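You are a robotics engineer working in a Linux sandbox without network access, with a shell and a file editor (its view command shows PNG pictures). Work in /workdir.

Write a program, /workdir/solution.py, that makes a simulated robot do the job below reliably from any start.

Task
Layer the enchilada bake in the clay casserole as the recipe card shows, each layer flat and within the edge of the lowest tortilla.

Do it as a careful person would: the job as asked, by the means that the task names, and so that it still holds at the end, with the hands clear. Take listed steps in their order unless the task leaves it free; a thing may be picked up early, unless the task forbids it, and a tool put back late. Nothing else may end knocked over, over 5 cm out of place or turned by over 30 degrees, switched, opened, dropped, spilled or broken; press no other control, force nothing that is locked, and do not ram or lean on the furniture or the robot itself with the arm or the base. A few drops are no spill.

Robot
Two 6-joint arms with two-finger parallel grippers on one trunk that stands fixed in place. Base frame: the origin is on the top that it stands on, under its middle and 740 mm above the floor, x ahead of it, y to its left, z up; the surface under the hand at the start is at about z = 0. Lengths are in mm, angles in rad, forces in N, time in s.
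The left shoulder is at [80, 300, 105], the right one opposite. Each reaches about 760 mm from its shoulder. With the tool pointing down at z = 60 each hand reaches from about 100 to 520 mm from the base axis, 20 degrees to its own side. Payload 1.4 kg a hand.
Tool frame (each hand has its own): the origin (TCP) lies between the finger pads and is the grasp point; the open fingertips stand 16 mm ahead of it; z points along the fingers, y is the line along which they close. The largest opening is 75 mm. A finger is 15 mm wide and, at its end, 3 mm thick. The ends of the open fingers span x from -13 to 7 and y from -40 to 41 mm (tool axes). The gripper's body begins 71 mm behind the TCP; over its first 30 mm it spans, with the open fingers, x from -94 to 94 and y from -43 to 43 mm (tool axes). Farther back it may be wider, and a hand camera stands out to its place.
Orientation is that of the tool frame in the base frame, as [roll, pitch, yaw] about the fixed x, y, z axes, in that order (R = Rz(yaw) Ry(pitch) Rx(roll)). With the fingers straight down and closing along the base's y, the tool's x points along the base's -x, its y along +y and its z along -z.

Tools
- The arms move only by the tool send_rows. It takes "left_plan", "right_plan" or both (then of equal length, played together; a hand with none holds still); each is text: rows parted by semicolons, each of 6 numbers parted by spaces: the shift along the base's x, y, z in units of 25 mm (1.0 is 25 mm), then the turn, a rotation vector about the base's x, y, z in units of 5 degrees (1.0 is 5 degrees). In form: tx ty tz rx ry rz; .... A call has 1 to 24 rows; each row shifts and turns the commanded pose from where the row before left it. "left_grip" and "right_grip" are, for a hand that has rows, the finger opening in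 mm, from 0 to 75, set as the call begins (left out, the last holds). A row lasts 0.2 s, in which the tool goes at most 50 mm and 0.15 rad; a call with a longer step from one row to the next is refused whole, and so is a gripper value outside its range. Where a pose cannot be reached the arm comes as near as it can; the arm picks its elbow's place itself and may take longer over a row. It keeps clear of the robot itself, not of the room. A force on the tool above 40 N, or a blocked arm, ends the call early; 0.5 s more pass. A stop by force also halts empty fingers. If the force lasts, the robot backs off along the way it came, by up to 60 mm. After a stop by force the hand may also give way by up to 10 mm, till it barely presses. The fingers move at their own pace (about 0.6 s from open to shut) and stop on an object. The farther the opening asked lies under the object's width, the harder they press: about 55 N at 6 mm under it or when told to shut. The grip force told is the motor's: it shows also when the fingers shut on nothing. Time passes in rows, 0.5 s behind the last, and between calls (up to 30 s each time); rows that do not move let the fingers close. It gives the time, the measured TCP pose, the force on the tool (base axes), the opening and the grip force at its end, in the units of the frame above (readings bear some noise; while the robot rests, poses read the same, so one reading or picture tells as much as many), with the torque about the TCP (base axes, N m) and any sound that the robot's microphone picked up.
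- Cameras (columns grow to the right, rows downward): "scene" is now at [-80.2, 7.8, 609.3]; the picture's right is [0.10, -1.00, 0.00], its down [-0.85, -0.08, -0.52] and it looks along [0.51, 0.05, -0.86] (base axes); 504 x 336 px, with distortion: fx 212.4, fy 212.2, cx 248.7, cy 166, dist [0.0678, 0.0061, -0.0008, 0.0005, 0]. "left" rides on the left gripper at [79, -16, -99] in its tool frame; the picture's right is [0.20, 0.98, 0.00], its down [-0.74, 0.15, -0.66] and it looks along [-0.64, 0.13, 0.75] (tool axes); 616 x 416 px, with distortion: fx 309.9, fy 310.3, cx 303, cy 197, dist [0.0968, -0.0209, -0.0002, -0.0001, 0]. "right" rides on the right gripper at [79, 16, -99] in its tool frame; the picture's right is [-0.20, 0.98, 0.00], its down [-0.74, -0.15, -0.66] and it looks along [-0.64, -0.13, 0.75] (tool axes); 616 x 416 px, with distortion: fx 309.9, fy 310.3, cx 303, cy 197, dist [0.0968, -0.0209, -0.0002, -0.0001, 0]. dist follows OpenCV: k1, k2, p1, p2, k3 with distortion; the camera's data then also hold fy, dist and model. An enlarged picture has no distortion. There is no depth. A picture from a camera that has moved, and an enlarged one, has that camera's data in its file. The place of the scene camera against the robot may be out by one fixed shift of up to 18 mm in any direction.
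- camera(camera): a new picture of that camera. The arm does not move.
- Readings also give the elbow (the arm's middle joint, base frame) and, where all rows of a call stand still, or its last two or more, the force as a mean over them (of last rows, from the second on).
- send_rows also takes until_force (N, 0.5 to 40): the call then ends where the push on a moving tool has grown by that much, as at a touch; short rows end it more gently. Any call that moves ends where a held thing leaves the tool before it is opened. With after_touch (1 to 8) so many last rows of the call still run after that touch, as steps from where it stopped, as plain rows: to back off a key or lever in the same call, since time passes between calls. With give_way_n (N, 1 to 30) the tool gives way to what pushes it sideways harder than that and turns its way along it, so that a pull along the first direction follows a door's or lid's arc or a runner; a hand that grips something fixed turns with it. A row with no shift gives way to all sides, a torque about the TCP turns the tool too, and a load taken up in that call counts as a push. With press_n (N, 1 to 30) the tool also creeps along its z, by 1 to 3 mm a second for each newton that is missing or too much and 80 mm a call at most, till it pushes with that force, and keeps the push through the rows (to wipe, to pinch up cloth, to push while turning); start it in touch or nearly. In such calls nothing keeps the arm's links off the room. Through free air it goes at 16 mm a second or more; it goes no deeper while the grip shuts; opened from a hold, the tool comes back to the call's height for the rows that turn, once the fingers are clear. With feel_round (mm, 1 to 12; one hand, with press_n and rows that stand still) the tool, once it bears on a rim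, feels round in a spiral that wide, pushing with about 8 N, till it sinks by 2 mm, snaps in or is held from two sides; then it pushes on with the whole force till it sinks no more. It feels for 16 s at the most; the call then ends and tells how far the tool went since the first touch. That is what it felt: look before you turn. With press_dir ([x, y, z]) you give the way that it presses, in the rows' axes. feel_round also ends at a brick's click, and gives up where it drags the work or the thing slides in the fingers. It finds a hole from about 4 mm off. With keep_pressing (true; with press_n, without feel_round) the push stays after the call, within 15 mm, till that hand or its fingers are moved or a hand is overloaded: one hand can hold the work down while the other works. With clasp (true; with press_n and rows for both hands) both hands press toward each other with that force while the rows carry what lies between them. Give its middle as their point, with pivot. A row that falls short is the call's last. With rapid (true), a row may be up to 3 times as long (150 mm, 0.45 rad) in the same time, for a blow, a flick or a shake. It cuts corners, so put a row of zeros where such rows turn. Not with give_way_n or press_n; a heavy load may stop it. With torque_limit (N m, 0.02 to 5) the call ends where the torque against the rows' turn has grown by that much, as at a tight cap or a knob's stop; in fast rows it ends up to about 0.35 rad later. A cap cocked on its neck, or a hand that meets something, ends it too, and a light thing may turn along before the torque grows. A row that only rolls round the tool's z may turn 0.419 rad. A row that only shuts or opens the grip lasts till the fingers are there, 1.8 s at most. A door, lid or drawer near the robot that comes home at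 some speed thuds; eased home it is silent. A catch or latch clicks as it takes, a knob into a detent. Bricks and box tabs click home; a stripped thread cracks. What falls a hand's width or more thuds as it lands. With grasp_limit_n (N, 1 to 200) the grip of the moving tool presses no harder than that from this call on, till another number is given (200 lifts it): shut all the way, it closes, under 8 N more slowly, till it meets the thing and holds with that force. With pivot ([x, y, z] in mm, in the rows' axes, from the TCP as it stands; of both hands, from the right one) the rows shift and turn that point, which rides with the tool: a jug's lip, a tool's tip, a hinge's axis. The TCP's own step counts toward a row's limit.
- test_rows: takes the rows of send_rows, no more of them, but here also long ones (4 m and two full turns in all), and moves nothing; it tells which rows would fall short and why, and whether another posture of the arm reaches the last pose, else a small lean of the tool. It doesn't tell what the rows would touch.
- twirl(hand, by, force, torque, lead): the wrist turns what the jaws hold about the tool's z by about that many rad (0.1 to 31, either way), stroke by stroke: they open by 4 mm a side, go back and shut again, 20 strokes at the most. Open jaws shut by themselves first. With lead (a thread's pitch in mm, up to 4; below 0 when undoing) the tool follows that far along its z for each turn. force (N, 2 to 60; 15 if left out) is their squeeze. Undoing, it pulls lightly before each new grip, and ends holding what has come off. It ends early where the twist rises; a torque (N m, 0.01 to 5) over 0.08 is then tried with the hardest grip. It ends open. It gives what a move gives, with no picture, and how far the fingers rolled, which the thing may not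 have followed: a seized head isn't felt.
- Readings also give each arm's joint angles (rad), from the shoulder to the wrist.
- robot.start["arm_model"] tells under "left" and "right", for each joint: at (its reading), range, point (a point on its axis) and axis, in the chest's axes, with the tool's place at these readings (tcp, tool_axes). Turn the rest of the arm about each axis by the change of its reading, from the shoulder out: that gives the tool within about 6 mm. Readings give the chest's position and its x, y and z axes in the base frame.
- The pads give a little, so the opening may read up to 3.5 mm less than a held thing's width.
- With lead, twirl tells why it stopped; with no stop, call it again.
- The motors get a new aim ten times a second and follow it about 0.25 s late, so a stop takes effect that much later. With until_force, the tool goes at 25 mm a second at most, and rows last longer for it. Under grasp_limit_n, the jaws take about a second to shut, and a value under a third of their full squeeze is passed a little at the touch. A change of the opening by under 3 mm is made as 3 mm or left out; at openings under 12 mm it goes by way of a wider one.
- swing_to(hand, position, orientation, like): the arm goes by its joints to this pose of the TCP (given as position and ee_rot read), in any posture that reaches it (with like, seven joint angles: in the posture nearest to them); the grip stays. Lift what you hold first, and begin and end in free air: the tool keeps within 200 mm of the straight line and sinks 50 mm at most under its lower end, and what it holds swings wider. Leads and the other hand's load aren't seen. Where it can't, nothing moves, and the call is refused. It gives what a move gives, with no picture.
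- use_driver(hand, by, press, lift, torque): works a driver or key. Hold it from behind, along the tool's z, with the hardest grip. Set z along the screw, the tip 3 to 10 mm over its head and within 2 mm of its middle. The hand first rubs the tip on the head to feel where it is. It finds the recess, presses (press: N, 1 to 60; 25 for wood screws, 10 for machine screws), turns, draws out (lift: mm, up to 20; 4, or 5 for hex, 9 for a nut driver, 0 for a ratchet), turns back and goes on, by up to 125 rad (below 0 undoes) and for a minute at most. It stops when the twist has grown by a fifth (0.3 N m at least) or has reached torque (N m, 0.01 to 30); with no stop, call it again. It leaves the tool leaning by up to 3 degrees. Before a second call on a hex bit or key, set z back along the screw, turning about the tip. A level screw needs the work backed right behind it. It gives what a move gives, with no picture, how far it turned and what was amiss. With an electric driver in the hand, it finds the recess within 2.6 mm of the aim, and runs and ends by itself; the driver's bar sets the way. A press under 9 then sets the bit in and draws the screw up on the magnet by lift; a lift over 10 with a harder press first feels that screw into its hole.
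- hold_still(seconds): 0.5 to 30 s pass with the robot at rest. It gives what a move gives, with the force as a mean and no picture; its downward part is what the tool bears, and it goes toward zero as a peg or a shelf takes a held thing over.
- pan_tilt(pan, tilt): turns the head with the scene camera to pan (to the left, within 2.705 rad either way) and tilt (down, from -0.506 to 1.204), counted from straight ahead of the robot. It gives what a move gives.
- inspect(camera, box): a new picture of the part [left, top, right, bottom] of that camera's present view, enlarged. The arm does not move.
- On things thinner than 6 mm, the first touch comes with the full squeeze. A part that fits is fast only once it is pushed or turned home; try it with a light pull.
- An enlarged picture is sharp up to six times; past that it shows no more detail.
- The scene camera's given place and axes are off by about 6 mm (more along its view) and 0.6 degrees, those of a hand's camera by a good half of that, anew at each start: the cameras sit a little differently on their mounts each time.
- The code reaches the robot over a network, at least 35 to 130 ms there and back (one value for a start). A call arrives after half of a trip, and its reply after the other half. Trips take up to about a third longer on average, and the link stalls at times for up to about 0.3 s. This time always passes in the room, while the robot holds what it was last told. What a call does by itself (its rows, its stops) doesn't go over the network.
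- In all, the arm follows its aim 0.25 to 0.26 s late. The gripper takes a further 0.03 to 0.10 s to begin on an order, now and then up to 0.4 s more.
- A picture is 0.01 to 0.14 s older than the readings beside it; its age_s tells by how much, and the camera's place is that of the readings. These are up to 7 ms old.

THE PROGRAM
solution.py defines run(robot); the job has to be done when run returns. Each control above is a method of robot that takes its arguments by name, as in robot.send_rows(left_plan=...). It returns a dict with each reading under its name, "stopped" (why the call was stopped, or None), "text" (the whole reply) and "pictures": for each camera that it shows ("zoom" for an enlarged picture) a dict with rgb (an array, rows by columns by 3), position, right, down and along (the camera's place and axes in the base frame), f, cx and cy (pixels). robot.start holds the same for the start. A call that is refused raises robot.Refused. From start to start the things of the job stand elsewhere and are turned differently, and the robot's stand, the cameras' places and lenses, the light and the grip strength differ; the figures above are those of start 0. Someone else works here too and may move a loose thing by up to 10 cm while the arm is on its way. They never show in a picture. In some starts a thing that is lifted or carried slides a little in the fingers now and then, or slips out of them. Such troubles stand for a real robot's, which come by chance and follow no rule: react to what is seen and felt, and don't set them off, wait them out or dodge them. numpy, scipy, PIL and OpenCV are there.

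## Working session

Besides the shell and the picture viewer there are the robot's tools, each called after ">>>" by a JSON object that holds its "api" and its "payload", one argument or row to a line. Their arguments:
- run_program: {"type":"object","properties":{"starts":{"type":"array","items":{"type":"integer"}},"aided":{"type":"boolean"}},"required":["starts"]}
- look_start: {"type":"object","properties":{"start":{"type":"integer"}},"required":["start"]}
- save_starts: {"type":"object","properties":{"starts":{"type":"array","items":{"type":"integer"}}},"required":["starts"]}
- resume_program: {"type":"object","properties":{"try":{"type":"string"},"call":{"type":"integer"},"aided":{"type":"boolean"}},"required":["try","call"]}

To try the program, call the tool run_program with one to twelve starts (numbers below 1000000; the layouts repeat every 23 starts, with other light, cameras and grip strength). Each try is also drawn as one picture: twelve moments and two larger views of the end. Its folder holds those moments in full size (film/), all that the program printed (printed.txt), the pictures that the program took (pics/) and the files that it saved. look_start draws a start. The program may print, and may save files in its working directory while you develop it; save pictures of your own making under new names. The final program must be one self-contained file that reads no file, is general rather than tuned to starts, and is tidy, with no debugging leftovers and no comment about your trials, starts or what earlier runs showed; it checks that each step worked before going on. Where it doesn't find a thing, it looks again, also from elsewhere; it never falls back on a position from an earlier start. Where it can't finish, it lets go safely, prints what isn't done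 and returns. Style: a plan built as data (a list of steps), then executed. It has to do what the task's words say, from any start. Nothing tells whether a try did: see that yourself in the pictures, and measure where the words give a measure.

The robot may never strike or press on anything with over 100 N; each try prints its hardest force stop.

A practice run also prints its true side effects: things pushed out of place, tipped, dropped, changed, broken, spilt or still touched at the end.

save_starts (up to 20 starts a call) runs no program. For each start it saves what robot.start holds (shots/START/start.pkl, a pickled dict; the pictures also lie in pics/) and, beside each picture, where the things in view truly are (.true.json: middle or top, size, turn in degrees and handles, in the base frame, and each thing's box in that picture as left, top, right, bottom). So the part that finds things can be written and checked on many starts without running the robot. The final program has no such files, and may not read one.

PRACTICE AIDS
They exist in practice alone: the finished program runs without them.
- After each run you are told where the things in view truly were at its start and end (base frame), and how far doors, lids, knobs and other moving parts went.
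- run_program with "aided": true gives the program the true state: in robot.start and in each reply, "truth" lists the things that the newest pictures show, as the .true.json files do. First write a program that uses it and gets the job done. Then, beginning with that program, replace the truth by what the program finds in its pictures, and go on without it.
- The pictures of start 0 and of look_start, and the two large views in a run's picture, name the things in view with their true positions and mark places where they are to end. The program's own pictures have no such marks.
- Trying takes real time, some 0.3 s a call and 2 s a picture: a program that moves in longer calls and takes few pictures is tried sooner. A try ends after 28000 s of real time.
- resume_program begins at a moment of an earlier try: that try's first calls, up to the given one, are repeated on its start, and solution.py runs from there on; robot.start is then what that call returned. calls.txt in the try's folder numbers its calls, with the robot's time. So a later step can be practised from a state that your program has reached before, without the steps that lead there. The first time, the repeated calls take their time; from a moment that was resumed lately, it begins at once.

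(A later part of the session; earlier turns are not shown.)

>>> {"api": "run_program", "payload": {
  "starts": [2,5,13],
  "aided": true
}}

```text
start 2: the program ran to its end; ended at 901 s after 525 calls; force stops 0; side effects: bake mushroom broken; bake mushroom broken; bake mushroom broken; bake mushroom is still touched; picture: runs/034_start2/film.png
truly, at the start (base frame, mm): sauced tortilla middle [237.0, 381.0, 19.0], its own corners [[286.0, 332.0, 18.0], [286.0, 429.0, 19.0], [188.0, 430.0, 19.0], [189.0, 332.0, 19.0]], 100% lying open; sauced tortilla middle [237.0, 547.0, 19.0], its own corners [[304.0, 530.0, 19.0], [254.0, 613.0, 19.0], [170.0, 564.0, 19.0], [221.0, 479.0, 19.0]], 100% lying open; sauced tortilla middle [385.0, 464.0, 19.0], its own corners [[452.0, 484.0, 19.0], [366.0, 529.0, 19.0], [320.0, 444.0, 19.0], [406.0, 397.0, 19.0]], 100% lying open; cheese slice middle [248.0, -117.0, 19.0], its own corners [[291.0, -153.0, 19.0], [284.0, -75.0, 19.0], [205.0, -81.0, 19.0], [212.0, -160.0, 19.0]], 100% lying open; cheese slice middle [259.0, -249.0, 19.0], its own corners [[313.0, -264.0, 19.0], [275.0, -196.0, 19.0], [205.0, -233.0, 19.0], [243.0, -303.0, 19.0]], 100% lying open; cheese slice middle [270.0, -380.0, 19.0], its own corners [[327.0, -372.0, 19.0], [263.0, -326.0, 19.0], [216.0, -388.0, 19.0], [278.0, -436.0, 19.0]], 100% lying open; mushroom slice middle [424.0, -320.0, 13.0], turned -73.0 degrees; mushroom slice middle [463.0, 76.0, 5.0], turned -72.0 degrees; mushroom slice middle [682.0, -308.0, 5.0], turned -97.0 degrees; onion slice middle [569.0, -408.0, 5.0], turned -52.0 degrees; onion slice middle [477.0, -427.0, 5.0], turned -39.0 degrees; onion slice middle [477.0, -123.0, 13.0], turned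 -175.0 degrees; jalapeno ring middle [620.0, -206.0, 5.0], turned 156.0 degrees; jalapeno ring middle [489.0, -54.0, 5.0], turned 111.0 degrees; jalapeno ring middle [697.0, -238.0, 5.0], turned -71.0 degrees; clay casserole middle [305.0, 124.0, 22.0], turned 8.0 degrees
truly, at the end (base frame, mm): sauced tortilla middle [237.0, 381.0, 19.0], its own corners [[286.0, 332.0, 18.0], [286.0, 429.0, 19.0], [188.0, 430.0, 19.0], [189.0, 332.0, 19.0]], 100% lying open; sauced tortilla middle [237.0, 547.0, 19.0], its own corners [[304.0, 530.0, 19.0], [254.0, 613.0, 19.0], [170.0, 564.0, 19.0], [221.0, 479.0, 19.0]], 100% lying open; sauced tortilla middle [385.0, 464.0, 19.0], its own corners [[452.0, 484.0, 19.0], [366.0, 529.0, 19.0], [320.0, 444.0, 19.0], [406.0, 397.0, 19.0]], 100% lying open; cheese slice middle [248.0, -117.0, 19.0], its own corners [[291.0, -153.0, 19.0], [284.0, -75.0, 19.0], [205.0, -81.0, 19.0], [212.0, -160.0, 19.0]], 100% lying open; cheese slice middle [259.0, -249.0, 19.0], its own corners [[313.0, -264.0, 19.0], [275.0, -196.0, 19.0], [205.0, -233.0, 19.0], [243.0, -303.0, 19.0]], 100% lying open; cheese slice middle [270.0, -380.0, 19.0], its own corners [[327.0, -372.0, 19.0], [263.0, -326.0, 19.0], [216.0, -388.0, 19.0], [278.0, -436.0, 19.0]], 100% lying open; mushroom slice middle [288.0, 97.0, 12.0], turned 7.0 degrees; mushroom slice middle [341.0, 126.0, 12.0], turned -41.0 degrees; mushroom slice middle [671.0, -306.0, 5.0], turned -99.0 degrees; onion slice middle [482.0, -119.0, 13.0], turned -174.0 degrees; jalapeno ring middle [697.0, -238.0, 5.0], turned -71.0 degrees; clay casserole middle [305.0, 124.0, 22.0], turned 8.0 degrees; square slatted rack middle [311.0, 464.0, 9.0], turned -90.0 degrees; filling board middle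 [477.0, -215.0, 4.0], turned -89.0 degrees; long slatted rack middle [259.0, -249.0, 9.0], turned -85.0 degrees; recipe card middle [641.0, 126.0, 133.0], turned -90.0 degrees
mushroom 1: stopped in row 4 (right hand): the held thing left the tool; the commanded pose is now the measured one
mushroom 1: the mushroom slice has slipped from the fingers
mushroom 2: stopped in row 3 (left hand): the held thing left the tool; the commanded pose is now the measured one
mushroom 3: no mushroom slice is to be seen
mushroom 3: the mushroom slice is not where it was

start 5: the program ran to its end; ended at 370 s after 239 calls; force stops 0; side effects: none; picture: runs/034_start5/film.png
truly, at the start (base frame, mm): sauced tortilla middle [233.0, 364.0, 19.0], its own corners [[275.0, 310.0, 18.0], [288.0, 407.0, 19.0], [191.0, 419.0, 19.0], [179.0, 322.0, 19.0]], 100% lying open; sauced tortilla middle [254.0, 529.0, 19.0], its own corners [[318.0, 504.0, 19.0], [279.0, 593.0, 19.0], [189.0, 554.0, 19.0], [229.0, 464.0, 19.0]], 100% lying open; sauced tortilla middle [391.0, 428.0, 19.0], its own corners [[459.0, 440.0, 19.0], [379.0, 495.0, 19.0], [324.0, 417.0, 19.0], [402.0, 359.0, 19.0]], 100% lying open; cheese slice middle [223.0, -76.0, 19.0], its own corners [[267.0, -109.0, 19.0], [256.0, -31.0, 19.0], [178.0, -42.0, 19.0], [189.0, -121.0, 19.0]], 100% lying open; cheese slice middle [241.0, -207.0, 19.0], its own corners [[295.0, -219.0, 19.0], [253.0, -153.0, 19.0], [186.0, -194.0, 19.0], [228.0, -262.0, 19.0]], 100% lying open; cheese slice middle [260.0, -337.0, 19.0], its own corners [[315.0, -326.0, 19.0], [249.0, -283.0, 19.0], [205.0, -348.0, 19.0], [270.0, -393.0, 19.0]], 100% lying open; mushroom slice middle [456.0, -140.0, 13.0], turned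 132.0 degrees; mushroom slice middle [541.0, -303.0, 13.0], turned 151.0 degrees; mushroom slice middle [621.0, -233.0, 5.0], turned 110.0 degrees; onion slice middle [397.0, -317.0, 13.0], turned 38.0 degrees; onion slice middle [391.0, -48.0, 5.0], turned -44.0 degrees; onion slice middle [488.0, -414.0, 5.0], turned -14.0 degrees; jalapeno ring middle [495.0, -15.0, 5.0], turned -86.0 degrees; jalapeno ring middle [480.0, -68.0, 5.0], turned -84.0 degrees; jalapeno ring middle [454.0, -341.0, 13.0], turned -58.0 degrees; clay casserole middle [298.0, 135.0, 22.0], turned -95.0 degrees
truly, at the end (base frame, mm): sauced tortilla middle [233.0, 364.0, 19.0], its own corners [[275.0, 310.0, 18.0], [288.0, 407.0, 19.0], [191.0, 419.0, 19.0], [179.0, 322.0, 19.0]], 100% lying open; sauced tortilla middle [254.0, 529.0, 19.0], its own corners [[318.0, 504.0, 19.0], [279.0, 593.0, 19.0], [189.0, 554.0, 19.0], [229.0, 464.0, 19.0]], 100% lying open; sauced tortilla middle [391.0, 428.0, 19.0], its own corners [[459.0, 440.0, 19.0], [379.0, 495.0, 19.0], [324.0, 417.0, 19.0], [402.0, 359.0, 19.0]], 100% lying open; cheese slice middle [223.0, -76.0, 19.0], its own corners [[267.0, -109.0, 19.0], [256.0, -31.0, 19.0], [178.0, -42.0, 19.0], [189.0, -121.0, 19.0]], 100% lying open; cheese slice middle [241.0, -207.0, 19.0], its own corners [[295.0, -219.0, 19.0], [253.0, -153.0, 19.0], [186.0, -194.0, 19.0], [228.0, -262.0, 19.0]], 100% lying open; cheese slice middle [260.0, -337.0, 19.0], its own corners [[315.0, -326.0, 19.0], [249.0, -283.0, 19.0], [205.0, -348.0, 19.0], [270.0, -393.0, 19.0]], 100% lying open; mushroom slice middle [332.0, 137.0, 12.0], turned -135.0 degrees; mushroom slice middle [282.0, 104.0, 12.0], turned -167.0 degrees; mushroom slice middle [280.0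, 163.0, 12.0], turned -177.0 degrees; onion slice middle [397.0, -317.0, 13.0], turned 38.0 degrees; onion slice middle [391.0, -48.0, 5.0], turned -44.0 degrees; onion slice middle [488.0, -414.0, 5.0], turned -14.0 degrees; jalapeno ring middle [495.0, -15.0, 5.0], turned -86.0 degrees; jalapeno ring middle [480.0, -68.0, 5.0], turned -84.0 degrees; jalapeno ring middle [454.0, -342.0, 12.0], turned -60.0 degrees; clay casserole middle [298.0, 135.0, 22.0], turned -95.0 degrees
mushroom 3: the mushroom slice has been moved
The bake is layered.

start 13: the program ran to its end; ended at 232 s after 149 calls; force stops 0; side effects: bake mushroom broken; picture: runs/034_start13/film.png
truly, at the start (base frame, mm): sauced tortilla middle [218.0, 320.0, 19.0], its own corners [[266.0, 271.0, 18.0], [267.0, 368.0, 19.0], [170.0, 370.0, 19.0], [169.0, 272.0, 19.0]], 100% lying open; sauced tortilla middle [220.0, 486.0, 19.0], its own corners [[287.0, 469.0, 19.0], [238.0, 552.0, 19.0], [153.0, 504.0, 19.0], [203.0, 419.0, 19.0]], 100% lying open; sauced tortilla middle [367.0, 401.0, 19.0], its own corners [[435.0, 421.0, 19.0], [348.0, 466.0, 19.0], [302.0, 382.0, 19.0], [387.0, 334.0, 19.0]], 100% lying open; cheese slice middle [265.0, -87.0, 19.0], its own corners [[301.0, -130.0, 19.0], [308.0, -52.0, 19.0], [229.0, -44.0, 19.0], [222.0, -123.0, 19.0]], 100% lying open; cheese slice middle [241.0, -350.0, 19.0], its own corners [[298.0, -353.0, 19.0], [243.0, -295.0, 19.0], [186.0, -348.0, 19.0], [239.0, -407.0, 19.0]], 100% lying open; mushroom slice middle [448.0, -404.0, 5.0], turned -105.0 degrees; mushroom slice middle [414.0, -147.0, 13.0], turned 170.0 degrees; mushroom slice middle [637.0, -171.0, 5.0], turned 121.0 degrees; onion slice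 middle [576.0, -398.0, 5.0], turned 33.0 degrees; onion slice middle [461.0, 37.0, 5.0], turned -143.0 degrees; onion slice middle [450.0, -275.0, 13.0], turned 152.0 degrees; jalapeno ring middle [505.0, -223.0, 13.0], turned 14.0 degrees; jalapeno ring middle [677.0, -282.0, 5.0], turned 18.0 degrees; jalapeno ring middle [529.0, -337.0, 13.0], turned -104.0 degrees; clay casserole middle [318.0, 118.0, 22.0], turned -90.0 degrees; filling board middle [471.0, -219.0, 4.0], turned -90.0 degrees
truly, at the end (base frame, mm): sauced tortilla middle [218.0, 320.0, 19.0], its own corners [[266.0, 271.0, 18.0], [267.0, 368.0, 19.0], [170.0, 370.0, 19.0], [169.0, 272.0, 19.0]], 100% lying open; sauced tortilla middle [220.0, 486.0, 19.0], its own corners [[287.0, 469.0, 19.0], [238.0, 552.0, 19.0], [153.0, 504.0, 19.0], [203.0, 419.0, 19.0]], 100% lying open; sauced tortilla middle [367.0, 401.0, 19.0], its own corners [[435.0, 421.0, 19.0], [348.0, 466.0, 19.0], [302.0, 382.0, 19.0], [387.0, 334.0, 19.0]], 100% lying open; cheese slice middle [265.0, -87.0, 19.0], its own corners [[301.0, -130.0, 19.0], [308.0, -52.0, 19.0], [229.0, -44.0, 19.0], [222.0, -123.0, 19.0]], 100% lying open; cheese slice middle [253.0, -219.0, 19.0], its own corners [[303.0, -243.0, 19.0], [277.0, -169.0, 19.0], [203.0, -194.0, 19.0], [228.0, -270.0, 19.0]], 100% lying open; cheese slice middle [241.0, -350.0, 19.0], its own corners [[298.0, -353.0, 19.0], [243.0, -295.0, 19.0], [186.0, -348.0, 19.0], [239.0, -407.0, 19.0]], 100% lying open; mushroom slice middle [455.0, -405.0, 5.0], turned -99.0 degrees; mushroom slice middle [414.0, -147.0, 13.0], turned 170.0 degrees; mushroom slice middle [637.0, -171.0, 5.0], turned 121.0 degrees; onion slice middle [576.0, -398.0, 5.0], turned 33.0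 degrees; onion slice middle [450.0, -275.0, 13.0], turned 152.0 degrees; jalapeno ring middle [505.0, -223.0, 13.0], turned 14.0 degrees; jalapeno ring middle [677.0, -282.0, 5.0], turned 18.0 degrees; jalapeno ring middle [529.0, -337.0, 13.0], turned -104.0 degrees; clay casserole middle [318.0, 118.0, 22.0], turned -90.0 degrees; square slatted rack middle [293.0, 402.0, 9.0], turned -91.0 degrees
mushroom 1: stopped in row 4 (right hand): the held thing left the tool; the commanded pose is now the measured one
mushroom 1: the mushroom slice is not where it was
mushroom 1: the mushroom slice is not where it was
Not done: mushroom 1; mushroom 2; mushroom 3
```

```bash
cd /workdir && for s in 2 5 13; do echo == $s; grep -v "^   card\|wall\|==\|held" runs/034_start$s/dbg.txt | cut -c1-380 | tail -n +2; done
```

```text
== 2
   LIM 4.5 ask 32.0 2.5s 30.0/4.2! 29.7/5.4 | 2.6s 30.0/4.5! 32.3/2.8 | 2.3s 31.0/2.6! 31.0/3.3 | 2.3s 31.0/3.7! 31.7/0.8 | 2.1s 30.0/1.2 33.0/0.1 | 2.2s 31.0/0.9 31.0/0.4 | 2.3s 31.4/0.6 31.4/0.5 | 2.4s 30.7/1.4 30.7/0.8 | 2.1s 30.0/1.2 33.0/0.1 | 2.2s 33.0/0.0 33.0/0.0 | 2.3s 33.0/0.1 33.0/0.1 | 2.2s 31.0/0.7 31.0/0.6
   grip 0 -> 32.0 tip [423.8,-318.6,11.5] hd -54 p 72 0.1
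   grip 0 -> 0.0 tip [417.9,-312.9,104.5] hd -55 p 72 1.9
   laid views 8 strays 0
   pinch right [682,-306,10] mu[0,2,0] tilt [0,0] turn 96 hd 0 p 48 r 0 off [13.3,0.5,-5.1] w 56 clear [20]
   LIM 4.5 ask 33.6 2.8s 34.6/0.1! 34.0/3.4 | 3.8s 31.7/5.8! 34.0/3.0 | 2.4s 33.0/3.2! 33.0/3.7 | 2.3s 33.3/3.6! 33.3/3.9 | 2.1s 32.7/8.2 33.7/0.5! | 2.6s 34.6/0.0 34.6/0.0 | 2.7s 34.0/0.0 34.0/0.7 | 2.0s 33.7/0.2 33.7/0.6 | 2.0s 32.7/1.4 32.7/0.9 | 2.8s 33.3/0.6 33.3/0.7 | 2.2s 33.7/0.3 33.7/0.9 | 2.1s 33.7/0.2 33.7/0.0
   grip 0 -> 32.0 tip [698.9,-303.7,8.8] hd -1 p 47 1.2
   hold 28.7 0.1
  >> mushroom 1: the mushroom slice has slipped from the fingers
   grip 0 -> 0.0 tip [289.6,108.5,80.8] hd 67 p 48 18.8
   laid views 15 strays 0
   pinch right [421,-317,18] mu[1,-1,0] tilt [0,0] turn 17 hd 305 p 72 r 0 off [0.6,-0.5,-7.2] w 54 clear [71]
   LIM 4.5 ask 31.6 2.5s 30.4/1.3 30.4/1.0 | 3.0s 31.7/0.9! 31.4/0.6 | 2.2s 30.0/1.5 30.0/1.2 | 2.2s 33.0/0.0 33.0/0.0 | 2.1s 29.7/1.1 32.7/0.0 | 2.3s 32.7/0.0 32.7/0.2 | 2.2s 31.0/1.2 31.0/0.7 | 2.3s 30.0/1.5 30.0/2.0 | 2.1s 29.7/1.3 32.7/0.0 | 2.4s 32.7/0.1 32.7/0.0 | 2.1s 29.7/2.2 32.7/0.0 | 2.2s 30.7/0.8 30.7/1.3
   grip 0 -> 32.7 tip [422.5,-318.6,10.3] hd -54 p 72 0.1
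   hold 28.4 2.4
   hold 28.4 2.7
   grip 45 -> 44.6 tip [287.3,93.3,22.2] hd 24 p 72 0.1
   pinch left [461,74,10] mu[-2,-2,0] tilt [0,0] turn 82 hd 10 p 72 r 0 off [2.0,-0.5,-7.3] w 56 clear [33]
   LIM 1.5 ask 32.4 2.1s 35.0/2.5 34.6/2.7 | 2.2s 34.3/3.0 34.3/2.4 | 2.3s 34.0/3.0 34.0/2.5 | 2.1s 34.3/2.2 34.6/2.4 | 2.1s 34.0/3.1 34.0/2.8 | 2.9s 32.7/4.2 32.7/3.6 | 2.3s 34.3/2.6 34.3/2.3 | 2.0s 34.6/2.3 34.6/1.6 | 2.1s 36.0/1.5 36.0/1.1 | 2.2s 33.7/2.9 33.7/2.7 | 2.8s 32.3/3.8 32.7/4.1! | 2.6s 32.3/4.6 32.3/4.3!
   grip 0 -> 33.7 tip [466.1,75.2,3.6] hd 10 p 72 12.5
   grip 0 -> 28.7 tip [458.8,73.7,75.8] hd 11 p 73 3.1
   grip 41 -> 40.6 tip [462.0,73.5,4.2] hd 10 p 72 0.1
   laid [-16,-29] views 14 strays 0
   pinch right [467,73,10] mu[-4,0,0] tilt [0,0] turn 83 hd 35 p 64 r 0 off [4.3,-0.5,-6.5] w 56 clear [18]
   LIM 1.5 ask 32.4 2.7s 34.6/2.9 34.6/2.3 | 2.7s 34.6/3.0 34.6/2.5 | 2.8s 34.0/3.4 34.0/2.5 | 1.9s 35.3/2.7 35.0/2.1 | 2.0s 34.6/2.1 34.6/2.6 | 2.1s 34.6/2.5 34.6/2.7 | 2.2s 34.3/2.9 34.3/3.3 | 2.2s 36.6/1.6 36.6/1.4 | 1.9s 35.0/2.3 35.0/2.0 | 2.3s 34.0/3.2 34.0/2.8 | 2.8s 33.7/6.6 32.3/0.1! | 2.3s 31.0/1.5 31.0/1.8
   grip 0 -> 31.4 tip [476.8,73.0,4.4] hd 33 p 64 1.2
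   hold 28.1 4.2
   hold 28.1 4.8
   grip 43 -> 42.9 tip [339.9,125.5,24.0] hd 36 p 64 0.0
  >> mushroom 3: no mushroom slice is to be seen
   grip 14 -> 13.9 tip [215.9,189.4,119.3] hd -150 p 81 0.1
  >> mushroom 3: the mushroom slice is not where it was
   grip 14 -> 13.9 tip [655.0,-324.3,79.5] hd 0 p 45 0.1
   pinch right [669,-302,10] mu[0,4,0] tilt [0,0] turn 91 hd 355 p 50 r 0 off [12.0,0.0,-5.2] w 56 clear [27]
Traceback (most recent call last):
  File "solution.py", line 2194, in run
    try: _run(robot)
         ~~~~^^^^^^^
  File "solution.py", line 2063, in run
    while plan and cook.attempt(plan[0]):
                   ~~~~~~~~~~~~^^^^^^^^^
  File "solution.py", line 2158, in attempt
  File "solution.py", line 2027, in attempt
    step.action(self, *step.arguments)
    ~~~~~~~~~~~^^^^^^^^^^^^^^^^^^^^^^^
  File "solution.py", line 1991, in add_piece
    take(kind)
    ~~~~^^^^^^
  File "solution.py", line 2143, in new
    r = old(*a, **k); after(r, *a, **k); return r
  File "solution.py", line 1923, in take_topping
    arm.grip(0, grasp_limit_n=PINCH_FORCE)
    ~~~~~~~~^^^^^^^^^^^^^^^^^^^^^^^^^^^^^^
  File "solution.py", line 2143, in new
    r = old(*a, **k); after(r, *a, **k); return r
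  File "solution.py", line 2123, in _grip2
    send(2, grip=w0 - (i % 4))
    ~~~~^^^^^^^^^^^^^^^^^^^^^^
  File "solution.py", line 2114, in send
    try: arm.send([arm.aim] * n, **kw)
         ~~~~~~~~^^^^^^^^^^^^^^^^^^^^^
  File "solution.py", line 645, in send
    reply = self.robot.send_rows(**options)
  File "solution.py", line 2080, in call
    if s.time > LIMIT: raise KeyboardInterrupt
                       ^^^^^^^^^^^^^^^^^^^^^^^
KeyboardInterrupt

end 901.0 calls 525 pics 82 cpu 85
== 5
   LIM 4.5 ask 31.0 2.2s 31.5/3.6 31.5/3.6 | 2.0s 32.7/10.3 30.1/4.5! | 2.3s 30.6/4.5! 30.6/4.3 | 2.5s 30.8/4.5! 30.8/3.8 | 2.3s 30.4/4.0! 30.4/4.1 | 2.0s 32.4/9.2 30.1/4.2! | 2.2s 31.2/4.0 31.0/3.7! | 2.3s 30.4/4.3! 30.6/4.5 | 2.0s 31.3/2.8 31.3/3.0 | 2.0s 32.2/7.5 30.1/4.2! | 2.4s 30.4/4.6! 30.6/4.0 | 2.3s 30.1/4.4! 30.1/4.6
   grip 0 -> 31.0 tip [539.6,-300.4,8.5] hd -4 p 72 4.3
   hold 31.0 3.2
   hold 31.0 3.4
   grip 43 -> 43.0 tip [281.8,102.6,19.6] hd 36 p 72 0.0
   pinch right [619,-232,10] mu[-2,1,0] tilt [0,0] turn 82 hd 10 p 64 r 0 off [0.8,0.5,-6.4] w 56 clear [30]
   LIM 1.5 ask 31.9 2.2s 34.6/3.7 34.5/2.3 | 2.2s 34.2/3.9 34.2/2.3 | 2.2s 34.0/3.2 34.0/2.8 | 2.0s 34.6/2.5 34.6/2.2 | 2.0s 36.8/0.7 36.8/1.2 | 2.7s 32.7/3.9 32.9/4.1 | 2.2s 36.1/1.6 36.1/1.8 | 1.9s 34.8/2.5 34.8/3.1 | 1.8s 34.6/3.8 34.4/3.1 | 2.4s 36.6/1.0 36.6/1.3 | 2.0s 35.1/1.9 35.1/2.5 | 2.2s 34.6/1.8 34.6/2.2
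   grip 0 -> 34.5 tip [616.5,-233.2,1.5] hd 9 p 65 8.0
   hold 32.5 4.8
   hold 32.5 4.6
   grip 46 -> 46.6 tip [279.3,156.9,18.7] hd 78 p 64 0.0
   pinch right [455,-140,18] mu[-1,0,0] tilt [0,0] turn 18 hd 330 p 72 r 0 off [0.1,0.5,-7.2] w 54 clear [75]
  >> mushroom 3: the mushroom slice has been moved
   pinch right [438,-231,18] mu[0,0,0] tilt [0,0] turn 16 hd 340 p 72 r 0 off [0.1,0.2,-7.3] w 54 clear [78]
   LIM 4.5 ask 29.5 2.3s 30.1/4.7 30.1/4.9 | 2.2s 31.0/2.8 31.2/3.7 | 2.2s 30.4/4.3 30.4/4.2 | 2.2s 30.1/4.8 30.1/4.9 | 2.0s 31.0/3.2 31.0/3.9 | 2.2s 31.0/3.3 31.0/4.0 | 2.1s 30.4/3.7 30.4/4.1 | 2.2s 30.1/4.7 30.1/4.5 | 2.0s 31.0/3.3 31.0/3.7 | 2.2s 31.0/3.6 31.0/3.6 | 2.2s 30.4/4.0 30.4/4.0 | 2.2s 30.1/4.8 30.1/4.9
   grip 0 -> 31.0 tip [437.9,-230.2,12.6] hd -19 p 72 3.7
   hold 31.0 3.7
   hold 31.0 3.9
   grip 43 -> 43.0 tip [331.6,132.5,21.8] hd 59 p 69 0.1
  >> The bake is layered.
end 370.0 calls 239 pics 32 cpu 27
== 13
   LIM 4.5 ask 33.5 2.2s 34.0/11.3 32.6/4.3! | 2.5s 31.6/6.1! 34.2/3.1 | 2.6s 31.8/5.2! 31.8/5.5 | 2.0s 33.6/9.7 32.4/5.1! | 2.4s 27.8/9.1! 33.2/0.4 | 2.2s 34.2/0.1 34.2/0.0 | 2.0s 34.2/0.0 34.2/0.1 | 2.2s 33.6/0.7 33.6/0.9 | 2.0s 34.4/0.1 34.4/0.1 | 2.4s 34.6/0.0 34.6/0.1 | 2.1s 33.8/0.8 33.6/0.6 | 2.3s 34.8/0.0 34.8/0.1
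   grip 0 -> 33.8 tip [446.5,-402.6,1.9] hd -10 p 72 0.2
   grip 0 -> 29.0 tip [438.8,-401.3,94.5] hd -10 p 72 3.7
   grip 41 -> 41.0 tip [448.8,-402.8,6.1] hd -10 p 72 0.0
   laid views 8 strays 0
  >> mushroom 1: the mushroom slice is not where it was
   grip 14 -> 14.0 tip [422.2,-362.7,60.3] hd -125 p 72 0.2
  >> mushroom 1: the mushroom slice is not where it was
   grip 14 -> 14.0 tip [514.0,-379.0,46.8] hd -125 p 72 0.1
  >> Not done: mushroom 1; mushroom 2; mushroom 3
end 232.0 calls 149 pics 31 cpu 25
```

```bash
cd /workdir && cp old/final_v2.py solution.py && cat src/p*.py | diff - solution.py && echo same && cmp solution.py runs/033_*/solution.py && echo same33 && wc solution.py && ls runs | tail -5
```

```text
samecmp: invalid --ignore-initial value ‘runs/033_start81/solution.py’
cmp: Try 'cmp --help' for more information.
```

```bash
cd /workdir && sed -n 1,520p solution.py
```

```text
"""Layers the enchilada bake in the clay casserole, in the order of the recipe card.

The joint readings are a few degrees off, so each arm calibrates itself against the round
things that its hand camera sees, and looks again before every grasp and every placing.
Lengths are in mm and angles in rad, unless a name or a comment says degrees.
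"""
from contextlib import suppress
from dataclasses import dataclass, field, replace
from itertools import product

import cv2
import numpy as np
from numpy.lib.stride_tricks import sliding_window_view
from scipy.ndimage import gaussian_filter, map_coordinates, maximum_filter, uniform_filter1d
from scipy.sparse.csgraph import dijkstra
from scipy.spatial.transform import Rotation


class Trouble(Exception):
    """A step did not work out."""


# ------------------------------------------------------------------------------------ geometry

X, Y, Z = range(3)
UP = np.array([0.0, 0.0, 1.0])
SIDES = {"left": 1.0, "right": -1.0}
JOINT_RANGE = np.array([[-2.583, 3.019], [-1.536, 2.059], [0.035, 3.054],
                        [-1.536, 1.536], [0.035, 3.107], [-2.059, 2.059]])
ELBOW_LEAST = 0.38
WRIST_TO_TCP = np.array([44.0, 0.0, 166.3])
TIP = np.array([0.0, 0.0, 16.0])


def vector(x, y, z):
    return np.stack(np.broadcast_arrays(x, y, z), -1).astype(float)


def level(heading):
    return vector(np.cos(heading), np.sin(heading), 0)


def at_height(point, z):
    return vector(point[..., X], point[..., Y], z)


def norm(v):
    return np.linalg.norm(v, axis=-1)


def bearing(v):
    return np.arctan2(v[..., Y], v[..., X])


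def ring(centre, radius, count=72):
    return centre + np.reshape(radius, (-1, 1)) * level(np.arange(count) * 2 * np.pi / count)


def from_segment(points, a, b):
    """Distances of points from the straight piece between a and b."""
    a, along = a[..., None, :], (b - a)[..., None, :]
    part = np.clip(((points - a) * along).sum(-1) / (along**2).sum(-1), 0, 1)
    return norm(points - a - part[..., None] * along)


def grid(*axes):
    return [a.ravel() for a in np.meshgrid(*axes, indexing="ij")]


def shift(offset):
    """Poses are 4 x 4 matrices; this and the following functions also take stacks of them."""
    offset = np.asarray(offset, float)
    pose = np.broadcast_to(np.eye(4), offset.shape[:-1] + (4, 4)).copy()
    pose[..., :3, 3] = offset
    return pose


def spin(axis, angle):
    pose = shift(np.zeros(np.shape(angle) + (3,)))
    a, b = (axis + 1) % 3, (axis + 2) % 3
    pose[..., a, a] = pose[..., b, b] = np.cos(angle)
    pose[..., b, a], pose[..., a, b] = np.sin(angle), -np.sin(angle)
    return pose


def make_pose(position, axes):
    pose = shift(position)
    pose[:3, :3] = axes
    return pose


def place_of(pose):
    return pose[..., :3, 3]


def carry(pose, points):
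    return points @ np.swapaxes(pose[..., :3, :3], -1, -2) + place_of(pose)[..., None, :]


def tip_pose(tip, heading, pitch, roll=0.0, lean=0.0):
    """The tool with the middle of its fingertips at tip, pointing along heading, pitch below level."""
    return (shift(tip) @ spin(Z, heading) @ spin(Y, pitch) @ spin(X, roll)
            @ spin(Y, np.pi / 2 - np.asarray(lean)) @ shift(-TIP))


def tip_of(pose):
    return place_of(pose @ shift(TIP))


def arm_base(side):
    return np.array([60.0, 300.0 * side, 105.0])


def arm_links(side, q):
    """Poses of the shoulder, the elbow, the two wrist joints and the tool."""
    shoulder = shift(arm_base(side)) @ spin(Z, -side * q[..., 0]) @ shift([20, 0, 0]) @ spin(Y, q[..., 1])
    elbow = shoulder @ shift([0, 0, 264]) @ spin(Y, q[..., 2] - np.pi / 2)
    wrist = elbow @ shift([245, 0, 60]) @ spin(Y, q[..., 3])
    hand = wrist @ shift([74, 0, 0]) @ spin(Z, side * (q[..., 4] - np.pi / 2))
    tool = hand @ spin(X, -side * q[..., 5]) @ spin(Y, np.pi / 2) @ shift(WRIST_TO_TCP)
    return shoulder, elbow, wrist, hand, tool


def tool_pose(side, q):
    return arm_links(side, q)[-1]


def solve_joints(side, pose):
    """Joint angles for a tool pose; NaN where it is too far away."""
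    upper, fore = 264.0, np.hypot(245, 60)
    hand = place_of(pose @ shift(-WRIST_TO_TCP)) - arm_base(side)
    yaw = bearing(hand)
    local = spin(Z, -yaw) @ pose
    sway = np.arcsin(np.clip(local[..., Y, Z], -1, 1))
    dip = np.arctan2(-local[..., Z, Z], local[..., X, Z])
    out = norm(hand[..., :2]) - 20 - 74 * np.cos(dip)
    high = hand[..., Z] + 74 * np.sin(dip)
    span = np.hypot(out, high)
    with np.errstate(invalid="ignore"):
        lift = np.arctan2(out, high) - np.arccos((upper**2 + span**2 - fore**2) / (2 * upper * span))
    slope = np.arctan2(upper * np.cos(lift) - high, out - upper * np.sin(lift)) + np.arctan2(60, 245)
    rest = spin(Z, -sway) @ spin(Y, -dip) @ local
    return np.stack([-side * yaw, lift, slope - lift + np.pi / 2, dip - slope, np.pi / 2 + side * sway,
                     -side * np.arctan2(rest[..., Z, Y], rest[..., Y, Y])], -1)


def joint_room(q):
    """How far the tightest joint is from its stop; below 0 where the pose can't be reached."""
    room = np.minimum(q - JOINT_RANGE[:, 0], JOINT_RANGE[:, 1] - q).min(-1)
    return np.nan_to_num(room, nan=-1.0)


def gravity_load(side, q):
    """The weight's moment (kg m) about the shoulder, the elbow and the two wrist joints."""
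    links = arm_links(side, q)
    places = np.stack([place_of(link) for link in links], -2) / 1000
    mass = np.array([0.0, 1.0, 0.55, 0.55, 0.25])
    axes = [link[..., :3, Y] for link in links[:3]] + [side * links[3][..., :3, Z]]
    levers = [mass[j:] @ (places[..., j:, :] - places[..., j, None, :]) for j in range(4)]
    return np.stack([(np.cross(lever, -UP) * axis).sum(-1) for lever, axis in zip(levers, axes)], -1)


FINGER_OUTLINE = np.array([[-45, 2.2, -27], [-18, 0, 1.4], [-5.2, -0.2, 15.3], [5.5, -0.4, 14.6],
                           [5.7, 2.4, 15.9], [5.6, 7.5, -11], [5.6, 23, -48]])


def on_finger(points, sign, opening):
    """Points given from a finger's inner face, in the tool's frame."""
    return (points + [0, opening / 2, 0]) * [1, sign, 1]


def subdivide(corners, step):
    pieces = [np.linspace(a, b, int(norm(b - a) // step) + 3)[1:-1] for a, b in zip(corners, corners[1:])]
    return np.concatenate(pieces)


def hand_shape(side, opening):
    """Points on the fingers, and points on the rest of the hand, in the tool's frame."""
    finger = np.r_[FINGER_OUTLINE, subdivide(FINGER_OUTLINE, 14), [[-18, 5, 1], [-45, 12, -27], [-70, 13, -44]]]
    fingers = np.concatenate([on_finger(finger, sign, opening) for sign in (-1, 1)])
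    plate = np.r_[vector(*grid(np.linspace(-96, 10, 6), [-44, 44], [-58, -80])),
                  vector(*grid([-96, 10], [-15, 15], [-58, -92]))]
    wrist = np.concatenate([ring(np.array([-44, 0, z]), 31, 8) for z in (-105, -135, -170)])
    camera = np.array([[90, 0, -92], [104, 0, -109], [88, 0, -124], [72, 0, -106]])
    camera = np.r_[camera + [0, 12, 0], camera - [0, 12, 0], [[20, 0, -115], [50, 0, -110]]] - [0, 17 * side, 0]
    return fingers, np.r_[plate, wrist, camera]


HOUSING_RADII = np.array([57.0, 52.0, 42.0, 49.0, 47.0, 45.0])


def housings(links):
    """Middles of the balls that cover the elbow, the forearm and the wrist."""
    return np.concatenate([carry(links[1], np.array([[0, 0, 0], [0, 0, 60], [120, 0, 60]])),
                           carry(links[2], np.array([[0, 0, 0], [74, 0, 0], [74, 0, 55]]))], -2)


def self_clearance(side, q, opening):
    """How far the hand keeps from its own arm's foot and upper arm."""
    links = arm_links(side, q)
    hand = carry(links[-1], np.concatenate(hand_shape(side, opening)))
    foot, wing = at_height(arm_base(side), 0), np.array([0, 80, 0])
    return np.min([from_segment(hand, foot, arm_base(side)) - 78, from_segment(hand, foot - wing, foot + wing) - 63,
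                   from_segment(hand, place_of(links[0]), place_of(links[1])) - 42], (0, -1))


# ------------------------------------------------------------------------------------ pictures

class Lens:
    """Maps between points in a camera's frame and its pixels."""

    def __init__(self, picture):
        self.size = np.array(picture["rgb"].shape[1::-1])
        self.focal = np.array([picture["f"], picture.get("fy", picture["f"])])
        self.middle = np.array([picture["cx"], picture["cy"]])
        self.radial = np.asarray(picture.get("dist", [0, 0]), float)[:2]

    def stretch(self, plane):
        r2 = np.minimum((plane**2).sum(-1, keepdims=True), 2.5)
        return 1 + r2 * (self.radial[0] + r2 * self.radial[1])

    def pixels(self, points):
        plane = points[..., :2] / np.maximum(points[..., 2:], 1e-3)
        return plane * self.stretch(plane) * self.focal + self.middle

    def rays(self, pixels):
        plane = seen = (pixels - self.middle) / self.focal
        for _ in range(6):
            plane = seen / self.stretch(plane)
        rays = vector(plane[..., 0], plane[..., 1], 1)
        return rays / norm(rays)[..., None]


def seen_from(camera, points):
    return (points - place_of(camera)[..., None, :]) @ camera[..., :3, :3]


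def lookup(mask, pixels):
    """The mask's values at these pixels; False outside it."""
    size = np.array(mask.shape[::-1])
    pixels = np.nan_to_num(pixels, nan=-1.0)
    index = np.clip(pixels, 0, size - 1).astype(int)
    return mask[index[..., 1], index[..., 0]] & ((pixels >= 0) & (pixels < size)).all(-1)


BRIGHT, PALE = (1, 0, 0), (0, 0, 1)
RED, GREEN, BLUE, WARM = (1, -1, 0), (-0.6, 1, -0.4), (0, -1, 1), (1, 0, -1)


def tinted(rgb, tint):
    """A weighted sum of the colours' logarithms; with weights that add up to 0, shade hardly changes it."""
    return np.log(rgb + np.float32(12)) @ np.float32(tint)


class Shot:
    """A hand camera's picture, the joint angles at which it was taken, and the part that the hand leaves free."""

    def __init__(self, rgb, joints, free):
        self.rgb, self.joints, self.free = cv2.GaussianBlur(rgb, (0, 0), 0.8), joints, free
        self.plain_green = np.median(tinted(self.rgb[::4, ::4], GREEN))

    def channel(self, tint):
        return tinted(self.rgb, tint)


def find_edges(image, pixels, reach, least):
    """Where the image falls most steeply across an outline, going to its left-hand side.

    Gives the outline's normals, the edge points, and which of those are clear edges.
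    """
    along = np.gradient(pixels, axis=0)
    normals = np.c_[-along[:, 1], along[:, 0]] / (norm(along)[:, None] + 1e-9)
    steps = np.arange(-reach - 1, reach + 1.01, 0.25)
    samples = pixels[:, None] + steps[:, None] * normals[:, None]
    fall = -4 * np.gradient(map_coordinates(image, samples.T[::-1], order=1, mode="nearest").T, axis=1)
    best = fall.argmax(1)
    clear = (fall.max(1) > least) & (abs(steps[best]) <= reach)
    return normals, samples[np.arange(len(best)), best], clear


# -------------------------------------------------------------------------------------- things

def mushroom_face(x, y):
    cap = (np.hypot(x / 19.3, (y + 4) / 21.8) < 1) & (y > -4.5)
    gills = np.hypot((abs(x) - 12) / 4.8, (y + 1.6) / 2.1) < 1
    return cap & ~gills | (abs(x) < 6.5) & (y > -17.5) & (y < 0)


def onion_face(x, y):
    return (np.hypot(x, y + 11) < 22) & (y > -11)


@dataclass(frozen=True)
class Kind:
    """A kind of thing: its size, the height of its edge, the tint in which it stands out, by how much
    it is greener than the table, and its face unless that is round."""
    name: str
    radius: float
    height: float
    tint: tuple = field(compare=False)
    greener: tuple = (-np.inf, np.inf)
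    face: object = None

    @property
    def thickness(self):
        return SHEET_THICKNESS if self in SHEETS else TOPPING_THICKNESS

    def covers(self, x, y):
        return self.face(x, y) if self.face else np.hypot(x, y) < self.radius

    def points(self):
        """Points all over a topping's face."""
        x, y = grid(*[np.arange(-26, 26.5)] * 2)
        return vector(x, y, 0)[self.covers(x, y)]


DISH = Kind("casserole", 100.0, 43.0, RED)
TORTILLA = Kind("tortilla", 69.1, 19.0, BRIGHT, (-np.inf, 0.09))
CHEESE = Kind("cheese slice", 56.2, 19.0, BRIGHT, (0.055, np.inf))
MUSHROOM = Kind("mushroom slice", 20.0, 10.0, PALE, (-0.03, 0.04), mushroom_face)
ONION = Kind("onion slice", 24.0, 10.0, PALE, (0.018, 0.11), onion_face)
JALAPENO = Kind("jalapeno ring", 14.0, 10.0, GREEN, (0.12, np.inf))
SHEETS, TOPPINGS = (TORTILLA, CHEESE), (MUSHROOM, ONION, JALAPENO)
ROUNDS = (DISH, *SHEETS)
RIM_WIDTH, DISH_FLOOR, DISH_FLOOR_RADIUS = 6.0, 7.0, 85.0
SHEET_THICKNESS, TOPPING_THICKNESS, SLATE_HEIGHT = 2.0, 10.0, 8.0
SLAT_WIDTH, SLAT_HEIGHT, SLAT_PITCH = 14.0, 18.0, {TORTILLA: 43.7, CHEESE: 46.5}
CARD_WIDTH, CARD_HEIGHT, CARD_OVERHANG, CARD_LEAN = 420.0, 297.0, 35.0, np.radians(27)


# --------------------------------------------------------------------------------- calibration

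@dataclass
class Lie:
    """How a topping lies: which way and how far off a step such as the slate begins, its lean on that
    edge, and the heights of its face and of the step."""
    uphill: float = 0.0
    edge: float = np.inf
    tilt: float = 0.0
    height: float = TOPPING_THICKNESS
    step: float = SLATE_HEIGHT

    @property
    def on_stack(self):
        return self.edge == -np.inf

    @property
    def slope(self):
        return np.tan(self.tilt) * level(self.uphill)

    @property
    def normal(self):
        return np.cos(self.tilt) * (UP - self.slope)


@dataclass(eq=False)
class Landmark:
    """A thing whose middle and wavy outline are part of an arm's calibration."""
    kind: Kind
    index: np.ndarray
    yaw: float = 0.0
    support: float = 0.0
    lie: Lie = None

    def centre(self, state):
        return state[self.index[:3]]

    def outline(self, state, inset=0.0):
        angle = np.arange(72) * 2 * np.pi / 72
        waves = np.c_[np.cos(3 * angle), np.sin(3 * angle), np.cos(7 * angle), np.sin(7 * angle)]
        return ring(self.centre(state), self.kind.radius - inset + waves @ state[self.index[3:]])


class Calibration:
    """A Kalman filter over one arm's errors and the places of the things it has seen."""

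    OFFSET, SAG, BASE, MOUNT, TWIST, SLACK = (slice(0, 6), slice(6, 10), slice(10, 13),
                                              slice(13, 16), slice(16, 19), slice(19, 25))
    SLACK_SIZE = np.array([0.002, 0.002, 0.002, 0.003, 0.004, 0.004])
    PIXEL_NOISE = 1.5

    def __init__(self, side, joints, picture):
        self.side, self.first, self.last = side, joints, joints
        self.lens = Lens(picture)
        axes = np.array([picture["right"], picture["down"], picture["along"]]).T
        camera = make_pose(picture["position"], Rotation.from_matrix(axes).as_matrix())
        self.mount = np.linalg.inv(tool_pose(side, joints)) @ camera
        self.state = np.zeros(25)
        self.state[1], self.state[self.SAG] = -0.021, (0.019, 0.024, 0.15, 0.1)
        spread = np.r_[0.01, 0.012, 0.015, 0.025, 0.03, 0.04, 0.004, 0.008, 0.04, 0.06,
                       3, 3, 3, 4, 3, 4, 0.004, 0.004, 0.004, self.SLACK_SIZE]
        self.covariance = np.diag(spread**2)
        self.landmarks = []

    def bent(self, q, state):
        error = state[self.OFFSET] + state[self.SLACK] + np.zeros_like(q)
        error[..., 1:5] += state[self.SAG] * gravity_load(self.side, q)
        return error

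    def base_shift(self, state):
        """The readings are about right where the arm starts, whatever its joints' errors."""
        error = self.bent(self.first, state) - state[self.SLACK]
        read, true = tool_pose(self.side, np.array([self.first, self.first + error]))
        return state[self.BASE] + place_of(read) - place_of(true)

    def links(self, q, state=None):
        """Where the arm's links truly are at these joint readings."""
        state = self.state if state is None else state
        return shift(self.base_shift(state)) @ np.array(arm_links(self.side, q + self.bent(q, state)))

    def tool(self, q, state=None):
        return self.links(q, state)[-1]

    def joints(self, pose):
        """The joint readings at which the tool is truly at this pose."""
        true = solve_joints(self.side, shift(-self.base_shift(self.state)) @ pose)
        return true - self.bent(true - self.bent(true, self.state), self.state)

    def mounted(self, state=None):
        state = self.state if state is None else state
        return shift(state[self.MOUNT]) @ self.mount @ make_pose(
            np.zeros(3), Rotation.from_rotvec(state[self.TWIST]).as_matrix())

    def camera(self, q, state=None):
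        return self.tool(q, state) @ self.mounted(state)

    def project(self, camera, points):
        return self.lens.pixels(seen_from(camera, points))

    def locate(self, shot, pixel, height):
        """The point at this height that shows at the pixel."""
        camera = self.camera(shot.joints)
        ray = camera[:3, :3] @ self.lens.rays(pixel)
        return place_of(camera) + ray * (height - place_of(camera)[Z]) / ray[Z]

    def free_view(self, opening):
        """The part of the picture that isn't hidden by the hand."""
        width, height = self.lens.size
        hidden = np.zeros((height, width), np.uint8)
        finger = np.r_[FINGER_OUTLINE, [[6, 26, -56], [6, 26, -66], [6, 0, -66], [-75, 2, -58]]]
        for sign in (-1, 1):
            corners = np.clip(self.project(self.mounted(), on_finger(finger, sign, opening)), -5000, 5000)
            cv2.fillConvexPoly(hidden, cv2.convexHull(corners.round().astype(np.int32)), 1)
        slider = self.project(self.mounted(), vector(10, np.array([-40, 0, 40]), -63))
        hidden[int(slider[:, 1].min()):] = 1
        hidden[:1] = hidden[:, :1] = hidden[:, -1:] = 1
        return cv2.dilate(hidden, np.ones((11, 11), np.uint8)) == 0

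    def move_on(self, q):
        """The play in the joints settles anew as they turn."""
        keep = np.ones(len(self.state))
        keep[self.SLACK] = np.exp(-norm(q - self.last) / 0.4 - 0.05)
        self.state = self.state * keep
        self.covariance = self.covariance * np.outer(keep, keep)
        self.covariance[self.SLACK, self.SLACK] += np.diag((1 - keep[self.SLACK]**2) * self.SLACK_SIZE**2)
        self.last = q

    def add(self, kind, centre, height_spread=0.1):
        landmark = Landmark(kind, len(self.state) + np.arange(7))
        self.state = np.r_[self.state, centre, np.zeros(4)]
        self.covariance = np.pad(self.covariance, (0, 7))
        self.covariance[landmark.index, landmark.index] = np.r_[40, 40, height_spread,
                                                                np.full(4, 0.6 if kind in SHEETS else 0.01)]**2
        self.landmarks.append(landmark)
        return landmark

    def drop(self, landmark):
        self.state = np.delete(self.state, landmark.index)
        self.covariance = np.delete(np.delete(self.covariance, landmark.index, 0), landmark.index, 1)
        self.landmarks.remove(landmark)
        for other in self.landmarks:
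            other.index = other.index - 7 * (other.index[0] > landmark.index[0])

    def loosen(self, landmark, spread):
        """Allows that the thing may have shifted by about that much."""
        self.covariance[landmark.index[:2], landmark.index[:2]] += spread**2

    def centre(self, landmark):
        return landmark.centre(self.state)

    def known(self, *kinds):
        return [landmark for landmark in self.landmarks if landmark.kind in kinds]

    def nearest(self, kind, place, within):
        near = [m for m in self.known(kind) if norm((self.centre(m) - place)[:2]) < within]
        return min(near, key=lambda m: norm(self.centre(m) - place), default=None)

    def fuse(self, measure, landmarks, reaches, noise=PIXEL_NOISE):
        """Updates the filter; measure(reach) gives a function that tells a state's misses, in pixels."""
        prior, weight = self.state.copy(), np.linalg.inv(self.covariance)
        used = np.concatenate([np.arange(self.SLACK.stop), *(landmark.index for landmark in landmarks)])
        nudges = np.diag(np.sqrt(np.diag(self.covariance)) * 1e-3)[used]
        for reach in reaches:
            misses, origin = measure(reach), self.state
            miss = misses(origin)
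            slope = np.zeros((len(miss), len(origin)))
            slope[:, used] = np.array([(misses(origin + nudge) - miss) / nudge.max() for nudge in nudges]).T
            for _ in range(4):
                left = miss + slope @ (self.state - origin)
                trust = slope.T / (noise**2 * (1 + (left / (reach / 3))**2))
                information = weight + trust @ slope
                self.state = self.state - np.linalg.solve(information, trust @ left + weight @ (self.state - prior))
        self.covariance = np.linalg.inv(information)

    def fit_points(self, shot, landmarks, pixels, noise):
        """Refines the filter from the pixels at which the landmarks' middles show."""
        def misses(state):
            centres = np.array([landmark.centre(state) for landmark in landmarks])
            return (self.project(self.camera(shot.joints, state), centres) - pixels).ravel()

        self.fuse(lambda reach: misses, landmarks, (300, 8 * noise), noise)

    def fit_outlines(self, outlines, curves, landmarks, reaches):
        """Pulls outlines onto the edges in pictures; tells for each how many points show and how many fit.

        outlines(state) gives the pixels of each; curves holds for each the image, its mask of
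        usable pixels, the least contrast, and which points count.
        """
        def search(reach):
            for pixels, (image, free, least, counts) in zip(outlines(self.state), curves):
```

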